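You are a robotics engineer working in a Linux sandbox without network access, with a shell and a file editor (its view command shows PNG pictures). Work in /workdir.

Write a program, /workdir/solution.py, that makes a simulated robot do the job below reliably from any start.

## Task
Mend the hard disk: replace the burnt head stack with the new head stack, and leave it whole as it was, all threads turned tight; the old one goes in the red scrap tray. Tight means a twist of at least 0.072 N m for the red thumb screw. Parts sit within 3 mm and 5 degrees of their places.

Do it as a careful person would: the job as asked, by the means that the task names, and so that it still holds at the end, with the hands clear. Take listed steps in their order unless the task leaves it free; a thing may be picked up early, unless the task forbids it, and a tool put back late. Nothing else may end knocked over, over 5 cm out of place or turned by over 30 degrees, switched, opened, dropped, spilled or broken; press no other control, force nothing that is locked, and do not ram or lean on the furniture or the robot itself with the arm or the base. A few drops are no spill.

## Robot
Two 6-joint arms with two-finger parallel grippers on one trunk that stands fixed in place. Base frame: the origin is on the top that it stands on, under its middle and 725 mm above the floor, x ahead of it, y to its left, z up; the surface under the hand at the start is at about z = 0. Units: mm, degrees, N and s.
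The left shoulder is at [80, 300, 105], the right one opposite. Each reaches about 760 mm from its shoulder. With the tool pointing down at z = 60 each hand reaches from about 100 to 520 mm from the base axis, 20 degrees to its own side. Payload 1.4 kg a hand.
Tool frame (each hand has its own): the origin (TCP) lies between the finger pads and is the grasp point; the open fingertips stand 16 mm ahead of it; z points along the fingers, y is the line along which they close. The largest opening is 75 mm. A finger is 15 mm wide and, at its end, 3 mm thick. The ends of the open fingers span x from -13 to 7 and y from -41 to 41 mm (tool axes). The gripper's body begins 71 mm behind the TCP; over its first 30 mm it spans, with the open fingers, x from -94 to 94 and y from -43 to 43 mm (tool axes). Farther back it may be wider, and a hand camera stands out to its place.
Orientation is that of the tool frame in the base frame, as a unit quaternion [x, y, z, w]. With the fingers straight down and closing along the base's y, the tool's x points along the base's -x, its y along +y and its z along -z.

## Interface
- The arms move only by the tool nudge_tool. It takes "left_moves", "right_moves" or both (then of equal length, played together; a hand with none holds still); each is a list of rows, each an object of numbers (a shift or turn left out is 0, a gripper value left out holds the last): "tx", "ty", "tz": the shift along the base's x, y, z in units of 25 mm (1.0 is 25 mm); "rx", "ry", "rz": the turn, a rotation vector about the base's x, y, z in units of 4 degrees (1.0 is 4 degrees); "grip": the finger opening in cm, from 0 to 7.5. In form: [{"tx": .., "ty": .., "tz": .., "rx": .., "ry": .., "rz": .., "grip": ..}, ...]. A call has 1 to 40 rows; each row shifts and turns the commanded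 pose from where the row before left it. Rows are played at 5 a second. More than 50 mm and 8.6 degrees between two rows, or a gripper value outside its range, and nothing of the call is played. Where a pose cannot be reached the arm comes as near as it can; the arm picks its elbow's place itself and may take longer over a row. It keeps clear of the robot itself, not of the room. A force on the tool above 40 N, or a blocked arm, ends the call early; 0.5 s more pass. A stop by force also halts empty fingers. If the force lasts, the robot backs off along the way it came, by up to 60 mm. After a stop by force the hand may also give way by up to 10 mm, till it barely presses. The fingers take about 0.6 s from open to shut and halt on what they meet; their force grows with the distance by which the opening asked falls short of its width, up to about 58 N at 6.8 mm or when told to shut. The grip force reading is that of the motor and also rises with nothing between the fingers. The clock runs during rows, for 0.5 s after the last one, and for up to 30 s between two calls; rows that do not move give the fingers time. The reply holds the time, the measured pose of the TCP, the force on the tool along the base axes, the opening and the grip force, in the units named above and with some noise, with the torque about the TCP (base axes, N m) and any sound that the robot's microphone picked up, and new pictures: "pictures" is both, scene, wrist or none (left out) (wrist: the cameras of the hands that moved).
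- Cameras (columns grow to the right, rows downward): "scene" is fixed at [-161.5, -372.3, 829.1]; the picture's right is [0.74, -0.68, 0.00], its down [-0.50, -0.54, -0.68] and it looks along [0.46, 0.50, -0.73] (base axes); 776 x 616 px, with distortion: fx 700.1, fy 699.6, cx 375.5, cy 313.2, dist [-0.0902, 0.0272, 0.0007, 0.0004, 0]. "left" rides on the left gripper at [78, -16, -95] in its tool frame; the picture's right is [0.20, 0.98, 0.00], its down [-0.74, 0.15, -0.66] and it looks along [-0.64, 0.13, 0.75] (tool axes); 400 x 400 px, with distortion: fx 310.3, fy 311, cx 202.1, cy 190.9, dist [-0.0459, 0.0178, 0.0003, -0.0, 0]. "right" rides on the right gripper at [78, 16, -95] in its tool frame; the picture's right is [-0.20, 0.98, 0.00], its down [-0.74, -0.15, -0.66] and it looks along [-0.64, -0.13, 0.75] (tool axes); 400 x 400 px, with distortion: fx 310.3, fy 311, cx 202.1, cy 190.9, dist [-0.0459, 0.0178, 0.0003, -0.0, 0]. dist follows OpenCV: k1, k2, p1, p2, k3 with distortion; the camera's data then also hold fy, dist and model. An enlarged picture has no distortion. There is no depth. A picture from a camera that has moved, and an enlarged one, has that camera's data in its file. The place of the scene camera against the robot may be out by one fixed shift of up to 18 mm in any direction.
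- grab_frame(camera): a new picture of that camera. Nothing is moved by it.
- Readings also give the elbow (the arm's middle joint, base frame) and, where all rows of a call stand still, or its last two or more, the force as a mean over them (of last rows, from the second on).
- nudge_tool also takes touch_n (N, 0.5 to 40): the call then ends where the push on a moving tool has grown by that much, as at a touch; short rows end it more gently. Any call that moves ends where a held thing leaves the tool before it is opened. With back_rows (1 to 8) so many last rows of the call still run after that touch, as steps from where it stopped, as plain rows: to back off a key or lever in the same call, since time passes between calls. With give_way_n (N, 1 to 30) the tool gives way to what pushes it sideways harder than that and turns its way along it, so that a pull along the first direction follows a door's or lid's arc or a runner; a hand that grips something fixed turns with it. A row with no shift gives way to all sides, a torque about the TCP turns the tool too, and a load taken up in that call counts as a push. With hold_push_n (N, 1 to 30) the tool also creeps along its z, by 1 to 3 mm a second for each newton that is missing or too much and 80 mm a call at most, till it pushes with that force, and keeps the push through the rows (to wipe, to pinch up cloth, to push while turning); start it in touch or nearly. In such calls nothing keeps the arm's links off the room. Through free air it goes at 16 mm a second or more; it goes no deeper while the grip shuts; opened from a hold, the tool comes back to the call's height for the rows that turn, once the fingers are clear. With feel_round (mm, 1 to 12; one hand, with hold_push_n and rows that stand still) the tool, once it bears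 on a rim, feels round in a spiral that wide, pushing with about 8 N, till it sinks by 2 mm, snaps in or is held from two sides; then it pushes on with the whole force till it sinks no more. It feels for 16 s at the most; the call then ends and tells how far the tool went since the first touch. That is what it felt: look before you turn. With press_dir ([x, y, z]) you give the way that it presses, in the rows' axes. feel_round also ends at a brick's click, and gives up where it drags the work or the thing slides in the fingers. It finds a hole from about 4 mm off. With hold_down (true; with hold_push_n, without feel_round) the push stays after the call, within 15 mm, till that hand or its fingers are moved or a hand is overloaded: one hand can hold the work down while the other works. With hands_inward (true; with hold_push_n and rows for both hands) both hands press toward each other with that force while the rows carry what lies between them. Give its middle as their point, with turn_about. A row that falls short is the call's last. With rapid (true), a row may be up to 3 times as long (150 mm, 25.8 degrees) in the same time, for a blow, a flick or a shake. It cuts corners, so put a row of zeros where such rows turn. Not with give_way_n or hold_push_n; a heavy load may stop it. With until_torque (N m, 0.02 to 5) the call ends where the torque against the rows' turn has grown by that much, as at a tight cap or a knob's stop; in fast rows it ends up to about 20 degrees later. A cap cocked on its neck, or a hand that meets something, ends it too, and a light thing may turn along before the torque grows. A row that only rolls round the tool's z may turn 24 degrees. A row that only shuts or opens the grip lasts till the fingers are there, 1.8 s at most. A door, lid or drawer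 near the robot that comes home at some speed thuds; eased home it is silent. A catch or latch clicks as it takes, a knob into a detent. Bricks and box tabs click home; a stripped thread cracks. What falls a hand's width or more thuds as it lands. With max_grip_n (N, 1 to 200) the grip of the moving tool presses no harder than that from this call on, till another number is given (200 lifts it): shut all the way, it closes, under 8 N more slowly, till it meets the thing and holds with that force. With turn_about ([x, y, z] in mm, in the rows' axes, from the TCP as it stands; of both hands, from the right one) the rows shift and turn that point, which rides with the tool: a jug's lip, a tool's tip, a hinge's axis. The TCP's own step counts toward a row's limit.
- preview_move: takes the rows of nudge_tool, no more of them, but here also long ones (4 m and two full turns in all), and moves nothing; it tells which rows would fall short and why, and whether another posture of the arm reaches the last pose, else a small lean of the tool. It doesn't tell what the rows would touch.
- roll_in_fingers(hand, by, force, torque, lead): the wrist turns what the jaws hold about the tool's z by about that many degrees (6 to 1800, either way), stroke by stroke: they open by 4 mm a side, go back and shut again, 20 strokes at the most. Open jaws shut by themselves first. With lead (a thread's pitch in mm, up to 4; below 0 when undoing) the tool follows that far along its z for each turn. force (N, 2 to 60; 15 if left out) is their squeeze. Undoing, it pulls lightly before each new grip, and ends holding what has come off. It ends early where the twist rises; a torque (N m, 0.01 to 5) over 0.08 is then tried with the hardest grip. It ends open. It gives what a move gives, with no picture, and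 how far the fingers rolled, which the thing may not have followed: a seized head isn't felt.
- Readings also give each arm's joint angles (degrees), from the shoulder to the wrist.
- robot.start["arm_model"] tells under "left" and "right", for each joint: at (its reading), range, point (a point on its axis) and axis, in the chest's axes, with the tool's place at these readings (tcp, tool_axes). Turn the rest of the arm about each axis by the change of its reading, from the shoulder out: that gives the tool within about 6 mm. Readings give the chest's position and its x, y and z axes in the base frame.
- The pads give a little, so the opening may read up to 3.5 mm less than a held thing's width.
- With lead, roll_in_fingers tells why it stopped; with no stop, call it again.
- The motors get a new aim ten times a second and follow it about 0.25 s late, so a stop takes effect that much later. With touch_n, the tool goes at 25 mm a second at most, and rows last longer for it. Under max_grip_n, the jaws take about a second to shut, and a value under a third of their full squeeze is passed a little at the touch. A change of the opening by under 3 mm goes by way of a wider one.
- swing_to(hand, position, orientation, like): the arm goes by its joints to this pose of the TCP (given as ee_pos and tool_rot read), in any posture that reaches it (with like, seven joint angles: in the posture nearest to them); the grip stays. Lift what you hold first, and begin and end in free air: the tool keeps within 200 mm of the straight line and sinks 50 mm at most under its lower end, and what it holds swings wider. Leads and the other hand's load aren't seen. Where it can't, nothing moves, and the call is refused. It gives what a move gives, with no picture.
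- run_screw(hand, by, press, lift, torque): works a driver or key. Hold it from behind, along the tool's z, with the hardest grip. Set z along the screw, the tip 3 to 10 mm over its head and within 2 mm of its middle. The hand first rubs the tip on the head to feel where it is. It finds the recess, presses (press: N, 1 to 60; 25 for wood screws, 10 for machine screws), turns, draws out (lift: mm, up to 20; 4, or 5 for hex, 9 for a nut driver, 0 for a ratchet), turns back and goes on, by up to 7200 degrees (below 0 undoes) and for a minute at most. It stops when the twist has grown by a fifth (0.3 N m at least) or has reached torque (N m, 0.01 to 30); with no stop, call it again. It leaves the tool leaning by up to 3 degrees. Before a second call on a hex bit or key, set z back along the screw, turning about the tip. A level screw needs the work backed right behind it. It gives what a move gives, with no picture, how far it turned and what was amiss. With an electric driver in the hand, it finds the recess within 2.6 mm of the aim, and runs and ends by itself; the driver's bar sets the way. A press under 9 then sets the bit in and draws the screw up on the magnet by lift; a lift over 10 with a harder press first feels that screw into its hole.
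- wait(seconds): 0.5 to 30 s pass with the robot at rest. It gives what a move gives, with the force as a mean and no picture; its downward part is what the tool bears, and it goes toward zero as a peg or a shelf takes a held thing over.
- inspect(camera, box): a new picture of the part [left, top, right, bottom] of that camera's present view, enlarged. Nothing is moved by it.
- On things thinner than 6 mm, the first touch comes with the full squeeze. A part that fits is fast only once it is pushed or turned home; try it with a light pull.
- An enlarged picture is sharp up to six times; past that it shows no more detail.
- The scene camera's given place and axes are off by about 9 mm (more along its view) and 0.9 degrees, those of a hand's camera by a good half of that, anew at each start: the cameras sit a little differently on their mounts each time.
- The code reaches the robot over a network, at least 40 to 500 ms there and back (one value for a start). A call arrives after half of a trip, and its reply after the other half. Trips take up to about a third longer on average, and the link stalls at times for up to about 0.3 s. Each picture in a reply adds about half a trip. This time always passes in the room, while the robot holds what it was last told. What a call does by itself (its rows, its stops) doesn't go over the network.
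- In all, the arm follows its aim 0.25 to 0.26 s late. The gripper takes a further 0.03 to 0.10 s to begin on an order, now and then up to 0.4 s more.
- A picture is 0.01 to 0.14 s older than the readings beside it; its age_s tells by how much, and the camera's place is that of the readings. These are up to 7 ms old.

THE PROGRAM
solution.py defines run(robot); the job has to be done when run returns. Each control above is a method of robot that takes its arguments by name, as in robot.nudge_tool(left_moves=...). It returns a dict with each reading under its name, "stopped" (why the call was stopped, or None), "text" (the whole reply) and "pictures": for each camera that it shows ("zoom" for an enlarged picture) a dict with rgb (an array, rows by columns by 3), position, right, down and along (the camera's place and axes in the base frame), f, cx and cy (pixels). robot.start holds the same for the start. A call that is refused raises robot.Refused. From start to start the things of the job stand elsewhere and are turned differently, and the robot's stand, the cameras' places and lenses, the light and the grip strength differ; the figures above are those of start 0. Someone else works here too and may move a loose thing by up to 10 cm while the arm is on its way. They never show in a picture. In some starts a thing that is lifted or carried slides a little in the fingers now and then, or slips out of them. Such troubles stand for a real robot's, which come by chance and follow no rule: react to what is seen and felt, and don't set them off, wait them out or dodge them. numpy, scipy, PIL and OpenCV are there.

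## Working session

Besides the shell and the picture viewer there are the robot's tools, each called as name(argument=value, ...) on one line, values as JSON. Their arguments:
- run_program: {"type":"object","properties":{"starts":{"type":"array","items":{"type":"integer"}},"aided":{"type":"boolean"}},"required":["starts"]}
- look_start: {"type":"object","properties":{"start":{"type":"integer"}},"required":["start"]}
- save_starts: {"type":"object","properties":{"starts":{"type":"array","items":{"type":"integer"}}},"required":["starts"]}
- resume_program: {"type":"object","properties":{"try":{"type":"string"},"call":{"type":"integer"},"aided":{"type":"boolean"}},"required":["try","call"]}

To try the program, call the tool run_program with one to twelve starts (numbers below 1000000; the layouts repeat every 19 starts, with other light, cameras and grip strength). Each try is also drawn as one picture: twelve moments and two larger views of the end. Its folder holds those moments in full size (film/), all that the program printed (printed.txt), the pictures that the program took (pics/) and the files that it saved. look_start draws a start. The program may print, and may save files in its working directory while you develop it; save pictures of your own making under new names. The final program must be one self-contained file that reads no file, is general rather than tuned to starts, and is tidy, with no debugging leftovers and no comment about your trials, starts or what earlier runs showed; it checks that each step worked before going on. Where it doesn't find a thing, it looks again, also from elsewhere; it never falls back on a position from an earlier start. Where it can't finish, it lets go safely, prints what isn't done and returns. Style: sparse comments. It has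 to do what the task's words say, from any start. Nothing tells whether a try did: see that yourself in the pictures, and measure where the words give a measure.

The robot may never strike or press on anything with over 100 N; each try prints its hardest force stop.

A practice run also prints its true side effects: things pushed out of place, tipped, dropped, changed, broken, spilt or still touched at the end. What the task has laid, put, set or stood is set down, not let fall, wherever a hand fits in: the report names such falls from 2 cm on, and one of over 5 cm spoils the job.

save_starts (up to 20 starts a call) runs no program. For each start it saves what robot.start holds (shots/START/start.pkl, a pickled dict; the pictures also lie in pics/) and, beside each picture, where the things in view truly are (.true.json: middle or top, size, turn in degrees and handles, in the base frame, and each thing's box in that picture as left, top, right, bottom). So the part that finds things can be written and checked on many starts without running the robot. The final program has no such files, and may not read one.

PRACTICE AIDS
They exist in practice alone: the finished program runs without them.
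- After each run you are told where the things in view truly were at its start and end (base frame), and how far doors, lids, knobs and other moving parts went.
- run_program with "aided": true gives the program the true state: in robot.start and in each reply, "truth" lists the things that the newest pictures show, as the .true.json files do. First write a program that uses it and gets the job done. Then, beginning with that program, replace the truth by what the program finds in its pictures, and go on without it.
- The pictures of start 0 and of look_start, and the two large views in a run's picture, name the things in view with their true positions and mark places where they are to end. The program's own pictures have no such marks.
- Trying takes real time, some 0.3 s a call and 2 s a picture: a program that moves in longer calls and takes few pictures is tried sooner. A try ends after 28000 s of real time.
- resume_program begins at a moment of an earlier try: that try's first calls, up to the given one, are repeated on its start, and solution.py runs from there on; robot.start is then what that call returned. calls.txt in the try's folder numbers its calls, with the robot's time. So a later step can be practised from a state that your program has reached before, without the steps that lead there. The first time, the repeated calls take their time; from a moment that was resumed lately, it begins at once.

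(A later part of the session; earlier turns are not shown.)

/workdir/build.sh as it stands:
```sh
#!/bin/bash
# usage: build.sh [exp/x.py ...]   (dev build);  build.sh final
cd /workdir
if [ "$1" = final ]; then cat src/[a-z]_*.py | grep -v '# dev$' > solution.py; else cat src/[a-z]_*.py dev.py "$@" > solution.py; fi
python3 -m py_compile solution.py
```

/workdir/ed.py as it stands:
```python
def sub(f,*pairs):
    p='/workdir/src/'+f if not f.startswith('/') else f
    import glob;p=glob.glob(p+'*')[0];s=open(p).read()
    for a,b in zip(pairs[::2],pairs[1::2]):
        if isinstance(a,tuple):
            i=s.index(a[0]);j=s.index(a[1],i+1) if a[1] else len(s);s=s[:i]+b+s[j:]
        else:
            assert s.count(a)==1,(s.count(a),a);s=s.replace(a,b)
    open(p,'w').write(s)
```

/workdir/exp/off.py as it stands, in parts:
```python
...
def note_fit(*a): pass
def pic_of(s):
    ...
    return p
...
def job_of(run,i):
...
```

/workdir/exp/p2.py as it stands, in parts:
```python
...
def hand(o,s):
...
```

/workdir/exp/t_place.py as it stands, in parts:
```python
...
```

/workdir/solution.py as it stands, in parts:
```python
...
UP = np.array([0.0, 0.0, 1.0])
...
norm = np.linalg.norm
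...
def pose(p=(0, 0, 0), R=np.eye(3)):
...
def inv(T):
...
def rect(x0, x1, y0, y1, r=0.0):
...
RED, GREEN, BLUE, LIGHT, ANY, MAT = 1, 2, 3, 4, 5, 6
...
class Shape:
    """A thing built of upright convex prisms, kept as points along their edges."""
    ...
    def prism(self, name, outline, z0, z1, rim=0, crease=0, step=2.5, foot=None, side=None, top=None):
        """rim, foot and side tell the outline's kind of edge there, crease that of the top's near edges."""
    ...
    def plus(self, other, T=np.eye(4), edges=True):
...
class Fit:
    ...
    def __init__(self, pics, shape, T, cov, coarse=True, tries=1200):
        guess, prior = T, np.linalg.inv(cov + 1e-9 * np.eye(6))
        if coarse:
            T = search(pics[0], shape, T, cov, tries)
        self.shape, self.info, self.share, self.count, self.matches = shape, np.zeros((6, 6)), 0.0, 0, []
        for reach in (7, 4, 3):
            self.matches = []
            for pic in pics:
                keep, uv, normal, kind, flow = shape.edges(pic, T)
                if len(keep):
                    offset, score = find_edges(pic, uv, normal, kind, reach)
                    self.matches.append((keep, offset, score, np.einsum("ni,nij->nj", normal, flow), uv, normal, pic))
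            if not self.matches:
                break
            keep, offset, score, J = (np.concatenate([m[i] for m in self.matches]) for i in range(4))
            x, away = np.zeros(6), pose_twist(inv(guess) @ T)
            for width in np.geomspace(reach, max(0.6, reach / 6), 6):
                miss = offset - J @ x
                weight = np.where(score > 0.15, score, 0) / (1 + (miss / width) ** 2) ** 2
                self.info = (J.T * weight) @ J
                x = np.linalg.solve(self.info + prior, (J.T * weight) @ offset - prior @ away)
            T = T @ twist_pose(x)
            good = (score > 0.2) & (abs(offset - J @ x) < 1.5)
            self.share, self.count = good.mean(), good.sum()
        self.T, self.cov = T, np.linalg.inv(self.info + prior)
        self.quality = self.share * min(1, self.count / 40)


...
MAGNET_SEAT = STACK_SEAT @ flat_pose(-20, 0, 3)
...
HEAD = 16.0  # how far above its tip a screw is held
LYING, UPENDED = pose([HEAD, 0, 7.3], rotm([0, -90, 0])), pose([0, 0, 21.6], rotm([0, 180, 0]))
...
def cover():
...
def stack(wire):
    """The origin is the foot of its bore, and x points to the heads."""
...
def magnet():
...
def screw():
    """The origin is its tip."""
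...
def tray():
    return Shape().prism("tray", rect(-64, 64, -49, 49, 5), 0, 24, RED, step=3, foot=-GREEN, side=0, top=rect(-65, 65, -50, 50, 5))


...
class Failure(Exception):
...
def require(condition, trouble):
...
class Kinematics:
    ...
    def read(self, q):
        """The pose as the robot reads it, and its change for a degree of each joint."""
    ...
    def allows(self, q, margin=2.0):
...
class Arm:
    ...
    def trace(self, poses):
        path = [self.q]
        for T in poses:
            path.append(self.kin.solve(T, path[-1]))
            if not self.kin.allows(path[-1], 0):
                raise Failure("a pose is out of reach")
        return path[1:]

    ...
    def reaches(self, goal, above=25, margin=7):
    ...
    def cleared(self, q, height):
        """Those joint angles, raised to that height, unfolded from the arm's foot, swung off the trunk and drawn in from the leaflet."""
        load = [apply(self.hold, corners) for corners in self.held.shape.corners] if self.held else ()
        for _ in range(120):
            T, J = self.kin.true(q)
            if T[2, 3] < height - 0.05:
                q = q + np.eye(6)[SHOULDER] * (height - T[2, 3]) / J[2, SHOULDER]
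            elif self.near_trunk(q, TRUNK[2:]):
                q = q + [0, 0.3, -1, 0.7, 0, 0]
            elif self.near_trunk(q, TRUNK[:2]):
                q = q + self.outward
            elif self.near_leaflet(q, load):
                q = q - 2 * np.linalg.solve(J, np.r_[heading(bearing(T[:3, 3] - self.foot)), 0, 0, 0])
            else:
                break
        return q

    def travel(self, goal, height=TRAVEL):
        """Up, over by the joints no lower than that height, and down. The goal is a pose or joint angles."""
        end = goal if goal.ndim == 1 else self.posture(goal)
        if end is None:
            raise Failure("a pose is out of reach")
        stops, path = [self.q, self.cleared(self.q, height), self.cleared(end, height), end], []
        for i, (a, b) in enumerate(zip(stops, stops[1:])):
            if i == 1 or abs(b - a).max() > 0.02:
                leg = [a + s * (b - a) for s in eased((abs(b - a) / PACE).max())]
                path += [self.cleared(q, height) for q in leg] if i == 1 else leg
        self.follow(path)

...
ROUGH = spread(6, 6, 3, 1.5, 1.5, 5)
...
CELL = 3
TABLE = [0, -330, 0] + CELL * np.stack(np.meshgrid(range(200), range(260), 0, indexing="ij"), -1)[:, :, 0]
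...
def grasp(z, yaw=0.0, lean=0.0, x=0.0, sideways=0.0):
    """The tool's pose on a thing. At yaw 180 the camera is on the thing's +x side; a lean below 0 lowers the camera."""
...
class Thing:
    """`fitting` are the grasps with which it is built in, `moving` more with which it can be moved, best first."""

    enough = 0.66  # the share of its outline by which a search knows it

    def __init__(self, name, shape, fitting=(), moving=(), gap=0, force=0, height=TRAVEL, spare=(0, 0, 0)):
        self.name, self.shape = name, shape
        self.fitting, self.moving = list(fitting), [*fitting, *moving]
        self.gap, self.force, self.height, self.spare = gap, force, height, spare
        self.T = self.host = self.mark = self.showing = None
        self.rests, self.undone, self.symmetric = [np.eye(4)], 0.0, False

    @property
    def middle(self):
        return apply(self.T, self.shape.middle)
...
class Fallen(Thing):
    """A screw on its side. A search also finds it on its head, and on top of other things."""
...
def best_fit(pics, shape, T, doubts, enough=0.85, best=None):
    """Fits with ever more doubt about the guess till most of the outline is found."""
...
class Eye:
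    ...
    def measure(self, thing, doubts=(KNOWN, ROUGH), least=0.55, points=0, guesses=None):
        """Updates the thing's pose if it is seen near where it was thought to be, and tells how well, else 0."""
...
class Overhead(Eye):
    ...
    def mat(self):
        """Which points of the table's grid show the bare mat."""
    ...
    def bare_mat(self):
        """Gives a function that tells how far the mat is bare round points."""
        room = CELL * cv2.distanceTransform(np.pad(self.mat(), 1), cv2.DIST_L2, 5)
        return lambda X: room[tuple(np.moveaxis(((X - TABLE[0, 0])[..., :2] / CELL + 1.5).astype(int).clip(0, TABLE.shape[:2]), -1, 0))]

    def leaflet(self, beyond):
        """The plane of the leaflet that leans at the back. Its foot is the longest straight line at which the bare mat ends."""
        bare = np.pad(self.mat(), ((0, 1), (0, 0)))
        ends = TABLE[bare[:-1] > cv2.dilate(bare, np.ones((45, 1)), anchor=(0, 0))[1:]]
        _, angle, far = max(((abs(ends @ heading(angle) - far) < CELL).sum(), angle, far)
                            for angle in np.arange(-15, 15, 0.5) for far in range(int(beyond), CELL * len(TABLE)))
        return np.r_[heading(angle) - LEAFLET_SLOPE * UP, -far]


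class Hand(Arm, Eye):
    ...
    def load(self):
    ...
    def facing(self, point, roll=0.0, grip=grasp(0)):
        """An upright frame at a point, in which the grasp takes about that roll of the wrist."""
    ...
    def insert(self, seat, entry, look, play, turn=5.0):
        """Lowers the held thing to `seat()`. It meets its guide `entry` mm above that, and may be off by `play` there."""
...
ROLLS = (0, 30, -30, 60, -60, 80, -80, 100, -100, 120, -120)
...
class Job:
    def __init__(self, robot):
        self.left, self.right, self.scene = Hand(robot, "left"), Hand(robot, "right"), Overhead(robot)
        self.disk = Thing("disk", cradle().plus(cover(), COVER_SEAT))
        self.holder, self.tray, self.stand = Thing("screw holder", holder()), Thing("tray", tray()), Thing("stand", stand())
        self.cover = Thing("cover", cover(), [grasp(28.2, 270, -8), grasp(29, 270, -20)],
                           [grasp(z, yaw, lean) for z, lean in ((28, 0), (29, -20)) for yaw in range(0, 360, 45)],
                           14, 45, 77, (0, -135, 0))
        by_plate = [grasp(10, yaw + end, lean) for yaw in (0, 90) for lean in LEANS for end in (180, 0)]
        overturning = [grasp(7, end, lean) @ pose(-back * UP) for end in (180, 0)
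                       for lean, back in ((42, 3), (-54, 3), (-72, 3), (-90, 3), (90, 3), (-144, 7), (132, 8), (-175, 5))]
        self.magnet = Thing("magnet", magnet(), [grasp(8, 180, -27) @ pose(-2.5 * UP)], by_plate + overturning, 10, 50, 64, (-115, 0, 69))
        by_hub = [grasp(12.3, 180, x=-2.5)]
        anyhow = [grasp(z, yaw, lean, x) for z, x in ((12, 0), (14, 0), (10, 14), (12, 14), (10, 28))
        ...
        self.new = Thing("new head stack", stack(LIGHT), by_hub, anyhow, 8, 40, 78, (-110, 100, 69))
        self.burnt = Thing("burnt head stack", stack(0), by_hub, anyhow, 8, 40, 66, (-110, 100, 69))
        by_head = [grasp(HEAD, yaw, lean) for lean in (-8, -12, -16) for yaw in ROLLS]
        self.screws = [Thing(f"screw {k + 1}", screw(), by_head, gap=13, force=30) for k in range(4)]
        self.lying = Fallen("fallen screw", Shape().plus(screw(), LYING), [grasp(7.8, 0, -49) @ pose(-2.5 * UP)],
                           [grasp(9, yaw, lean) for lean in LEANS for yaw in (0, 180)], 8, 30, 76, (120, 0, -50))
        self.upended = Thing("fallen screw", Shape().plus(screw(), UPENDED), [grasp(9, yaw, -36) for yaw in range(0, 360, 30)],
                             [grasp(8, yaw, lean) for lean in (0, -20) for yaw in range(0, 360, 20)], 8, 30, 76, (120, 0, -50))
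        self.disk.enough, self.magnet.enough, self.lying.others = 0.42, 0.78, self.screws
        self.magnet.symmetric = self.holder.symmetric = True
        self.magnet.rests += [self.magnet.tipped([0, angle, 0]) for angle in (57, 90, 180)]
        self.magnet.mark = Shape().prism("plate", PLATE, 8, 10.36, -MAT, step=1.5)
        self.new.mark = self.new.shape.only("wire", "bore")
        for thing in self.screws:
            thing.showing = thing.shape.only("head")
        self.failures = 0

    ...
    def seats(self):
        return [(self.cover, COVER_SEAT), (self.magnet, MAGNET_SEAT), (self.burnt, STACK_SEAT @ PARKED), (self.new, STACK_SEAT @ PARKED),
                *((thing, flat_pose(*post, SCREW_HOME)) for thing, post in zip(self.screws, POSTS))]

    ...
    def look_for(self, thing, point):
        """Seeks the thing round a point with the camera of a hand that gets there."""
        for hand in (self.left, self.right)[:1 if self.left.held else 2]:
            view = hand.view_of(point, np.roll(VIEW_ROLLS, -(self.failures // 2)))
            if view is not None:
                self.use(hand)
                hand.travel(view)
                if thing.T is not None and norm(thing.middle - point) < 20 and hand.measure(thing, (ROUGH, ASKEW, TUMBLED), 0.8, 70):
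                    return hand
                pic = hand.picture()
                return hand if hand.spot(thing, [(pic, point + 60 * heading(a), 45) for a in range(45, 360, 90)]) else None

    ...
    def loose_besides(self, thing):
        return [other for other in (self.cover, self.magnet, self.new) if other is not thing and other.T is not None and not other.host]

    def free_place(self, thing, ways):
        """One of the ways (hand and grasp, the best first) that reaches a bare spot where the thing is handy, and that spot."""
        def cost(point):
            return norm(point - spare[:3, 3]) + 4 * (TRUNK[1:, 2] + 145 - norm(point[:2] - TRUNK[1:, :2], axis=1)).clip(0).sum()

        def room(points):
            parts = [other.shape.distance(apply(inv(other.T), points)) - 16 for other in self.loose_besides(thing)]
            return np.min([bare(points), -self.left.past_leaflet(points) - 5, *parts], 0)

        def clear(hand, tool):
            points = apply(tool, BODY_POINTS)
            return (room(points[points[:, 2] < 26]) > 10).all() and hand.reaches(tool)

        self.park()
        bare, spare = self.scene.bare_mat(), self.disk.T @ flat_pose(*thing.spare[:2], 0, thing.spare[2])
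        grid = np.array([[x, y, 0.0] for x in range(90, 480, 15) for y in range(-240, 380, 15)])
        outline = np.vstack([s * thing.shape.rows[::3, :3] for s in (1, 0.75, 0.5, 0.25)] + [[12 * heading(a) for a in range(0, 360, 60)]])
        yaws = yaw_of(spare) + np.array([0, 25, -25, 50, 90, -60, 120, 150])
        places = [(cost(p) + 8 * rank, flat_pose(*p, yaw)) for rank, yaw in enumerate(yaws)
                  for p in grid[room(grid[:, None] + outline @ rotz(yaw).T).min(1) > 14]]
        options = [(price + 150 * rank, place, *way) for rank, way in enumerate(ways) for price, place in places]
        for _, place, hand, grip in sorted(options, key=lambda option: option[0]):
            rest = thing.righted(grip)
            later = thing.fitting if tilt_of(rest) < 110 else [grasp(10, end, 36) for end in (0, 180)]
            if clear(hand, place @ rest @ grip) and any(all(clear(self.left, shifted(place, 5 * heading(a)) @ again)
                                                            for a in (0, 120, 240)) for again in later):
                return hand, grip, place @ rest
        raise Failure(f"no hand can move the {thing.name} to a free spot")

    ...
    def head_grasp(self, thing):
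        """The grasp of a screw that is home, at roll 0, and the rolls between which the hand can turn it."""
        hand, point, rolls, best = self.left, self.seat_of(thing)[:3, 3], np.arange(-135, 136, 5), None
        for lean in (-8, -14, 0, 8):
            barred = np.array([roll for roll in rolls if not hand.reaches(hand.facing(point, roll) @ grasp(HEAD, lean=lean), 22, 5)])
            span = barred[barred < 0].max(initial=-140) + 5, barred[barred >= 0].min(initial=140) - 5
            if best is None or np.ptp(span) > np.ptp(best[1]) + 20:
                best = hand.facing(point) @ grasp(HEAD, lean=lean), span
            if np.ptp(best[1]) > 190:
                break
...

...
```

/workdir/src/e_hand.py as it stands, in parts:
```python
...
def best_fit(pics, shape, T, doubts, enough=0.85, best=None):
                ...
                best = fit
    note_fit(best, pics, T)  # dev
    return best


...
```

```bash
cd /workdir && cat > /tmp/e.py <<'E'
import sys; sys.path.insert(0,'/workdir')
from ed import sub
sub('b_','''        self.shape, self.info, self.share, self.count, self.matches = shape, np.zeros((6, 6)), 0.0, 0, []
''','''        self.info, self.count, share = np.zeros((6, 6)), 0, 0.0
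''','''            self.matches = []
''','''            matches = []
''','''self.matches.append((keep, offset, score, np.einsum("ni,nij->nj", normal, flow), uv, normal, pic))''',
'''matches.append((offset, score, np.einsum("ni,nij->nj", normal, flow)))''',
'''if not self.matches:''','''if not matches:''',
'''keep, offset, score, J = (np.concatenate([m[i] for m in self.matches]) for i in range(4))''',
'''offset, score, J = map(np.concatenate, zip(*matches))''',
'''self.share, self.count = good''','''share, self.count = good''',
'''        self.T, self.cov = T, np.linalg.inv(self.info + prior)
        self.quality = self.share * min(1, self.count / 40)
''','''        self.T, self.quality = T, share * min(1, self.count / 40)
''')
sub('c_','''    return Shape().prism("tray", rect(-64, 64, -49, 49, 5), 0, 24, RED, step=3, foot=-GREEN, side=0, top=rect(-65, 65, -50, 50, 5))''',
'''    floor, rim = rect(-64, 64, -49, 49, 5), rect(-65, 65, -50, 50, 5)
    return Shape().prism("tray", floor, 0, 24, RED, step=3, foot=-GREEN, side=0, top=rim)''')
sub('d_','''"""Those joint angles, raised to that height, unfolded from the arm's foot, swung off the trunk and drawn in from the leaflet."""''',
'''"""Those joint angles, raised to that height and moved clear of the arms' feet, the trunk and the leaflet."""''',
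'''            if not self.kin.allows(path[-1], 0):
                raise Failure("a pose is out of reach")
''','''            require(self.kin.allows(path[-1], 0), "a pose is out of reach")
''','''        if end is None:
            raise Failure("a pose is out of reach")
''','''        require(end is not None, "a pose is out of reach")
''')
sub('e_',('''        room = CELL * cv2.distanceTransform''','''
    def leaflet'''),'''        def room(points):
            cells = ((points - TABLE[0, 0])[..., :2] / CELL + 1.5).astype(int).clip(0, TABLE.shape[:2])
            return distances[cells[..., 0], cells[..., 1]]

        distances = CELL * cv2.distanceTransform(np.pad(self.mat(), 1), cv2.DIST_L2, 5)
        return room
''')
sub('f_',('''        self.cover = Thing("cover"''','''        self.disk.enough, self.magnet.enough'''),
'''        by_knob = [grasp(z, yaw, lean) for z, lean in ((28, 0), (29, -20)) for yaw in range(0, 360, 45)]
        self.cover = Thing("cover", cover(), [grasp(28.2, 270, -8), grasp(29, 270, -20)], by_knob,
                           gap=14, force=45, height=77, spare=(0, -135, 0))
        by_plate = [grasp(10, yaw + end, lean) for yaw in (0, 90) for lean in LEANS for end in (180, 0)]
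        overturning = [grasp(7, end, lean) @ pose(-back * UP) for end in (180, 0)
                       for lean, back in ((42, 3), (-54, 3), (-72, 3), (-90, 3), (90, 3), (-144, 7), (132, 8), (-175, 5))]
        self.magnet = Thing("magnet", magnet(), [grasp(8, 180, -27) @ pose(-2.5 * UP)], by_plate + overturning,
                            gap=10, force=50, height=64, spare=(-115, 0, 69))
        by_hub = [grasp(12.3, 180, x=-2.5)]
        anyhow = [grasp(z, yaw, lean, x) for z, x in ((12, 0), (14, 0), (10, 14), (12, 14), (10, 28))
                  for lean in LEANS for yaw in (180, 0)]
        anyhow += [grasp(12, yaw, lean, x, sideways)
                   for x in (0, 20) for lean in (0, -24, 24) for yaw in (180, 0) for sideways in (-14, 14)]
        self.new = Thing("new head stack", stack(LIGHT), by_hub, anyhow, gap=8, force=40, height=78, spare=(-110, 100, 69))
        self.burnt = Thing("burnt head stack", stack(0), by_hub, anyhow, gap=8, force=40, height=66, spare=(-110, 100, 69))
        by_head = [grasp(HEAD, yaw, lean) for lean in (-8, -12, -16) for yaw in ROLLS]
        self.screws = [Thing(f"screw {k + 1}", screw(), by_head, gap=13, force=30) for k in range(4)]
        self.lying = Fallen("fallen screw", Shape().plus(screw(), LYING), [grasp(7.8, 0, -49) @ pose(-2.5 * UP)],
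                            [grasp(9, yaw, lean) for lean in LEANS for yaw in (0, 180)],
                            gap=8, force=30, height=76, spare=(120, 0, -50))
        self.upended = Thing("fallen screw", Shape().plus(screw(), UPENDED), [grasp(9, yaw, -36) for yaw in range(0, 360, 30)],
                             [grasp(8, yaw, lean) for lean in (0, -20) for yaw in range(0, 360, 20)],
                             gap=8, force=30, height=76, spare=(120, 0, -50))
''',
'''(self.magnet, MAGNET_SEAT), (self.burnt,''','''(self.magnet, MAGNET_SEAT),
                (self.burnt,''',
'''                if thing.T is not None and norm(thing.middle - point) < 20 and hand.measure(''',
'''                expected = thing.T is not None and norm(thing.middle - point) < 20
                if expected and hand.measure(''',
'''(self.cover, self.magnet, self.new) if other is not thing''','''(self.cover, self.magnet, self.new)
                if other is not thing''',
'''(1, 0.75, 0.5, 0.25)] + [[12''','''(1, 0.75, 0.5, 0.25)]
                            + [[12''',
'''np.array([roll for roll in rolls if not hand.reaches(hand.facing(point, roll) @ grasp(HEAD, lean=lean), 22, 5)])''',
'''rolls[[not hand.reaches(hand.facing(point, roll) @ grasp(HEAD, lean=lean), 22, 5) for roll in rolls]]''')
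sub('e_','''    """`fitting` are the grasps with which it is built in, `moving` more with which it can be moved, best first."""
''','''    """`fitting` are the grasps with which it is built in, `moving` more with which it can be moved, best first.

    The fingers open by `gap` more than its width, squeeze with `force` and carry it at `height`.
    `spare` is where it is best laid aside: x, y and yaw in the disk's frame.
    """
''','note_fit(best, pics, T)  # dev','best.shape = shape; note_fit(best, pics, T)  # dev')
E
python3 /tmp/e.py && python3 exp/t_place.py 047_start254 && ./build.sh final && awk '{ if (length>130) print NR": "length }' solution.py; python3 - <<'E'
exec(open('exp/off.py').read())
j=job_of('048_start262',3)
for s in j.screws: print(j.head_grasp(s)[1])
S=load('048_start262')['shots'];F=load('048_start262')['fits']
f=F[20];p=pic_of(S[f['n']]);print(f['names'],f['quality'])
for t in j.things:
    if sorted(set(t.shape.names))==f['names']: print(best_fit([p],t.shape,f['guess'],[ROUGH]).quality)
E
grep " span" runs/048_start262/log.txt | head -4; cp -r src src_050
```

```text
047_start254  [ 0. 0. 27.5 -6.28 -6.28 -89.84] to [420. 330.] 0.05 0.0 #88
    [  0.     0.    29.   -15.69 -15.69 -89.  ] to [ 270. -120.] 0.049561011301442984 0.0
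       6.9
047_start254  [ 1.13 -0. 10.23 42.02 -0. 175.03] to [210. -75.] 69.05 0.0 #95
    [  1.13  -0.    10.23  42.02  -0.   175.03] to [210. -75.] 69.04956101130144 0.0
       5.3
(np.int64(-115), np.int64(115))
(np.int64(-115), np.int64(110))
(np.int64(-115), np.int64(110))
(np.int64(-115), np.int64(110))
['bolt', 'collar', 'cover', 'cradle', 'flange', 'head', 'hole', 'knob', 'label', 'shaft', 'stripe', 'tab'] 0.9674418604651163
0.958139534883721
 span (np.int64(-115), np.int64(115)) #30
 span (np.int64(-115), np.int64(110)) #44
 span (np.int64(-115), np.int64(110)) #58
 span (np.int64(-115), np.int64(110)) #72
```

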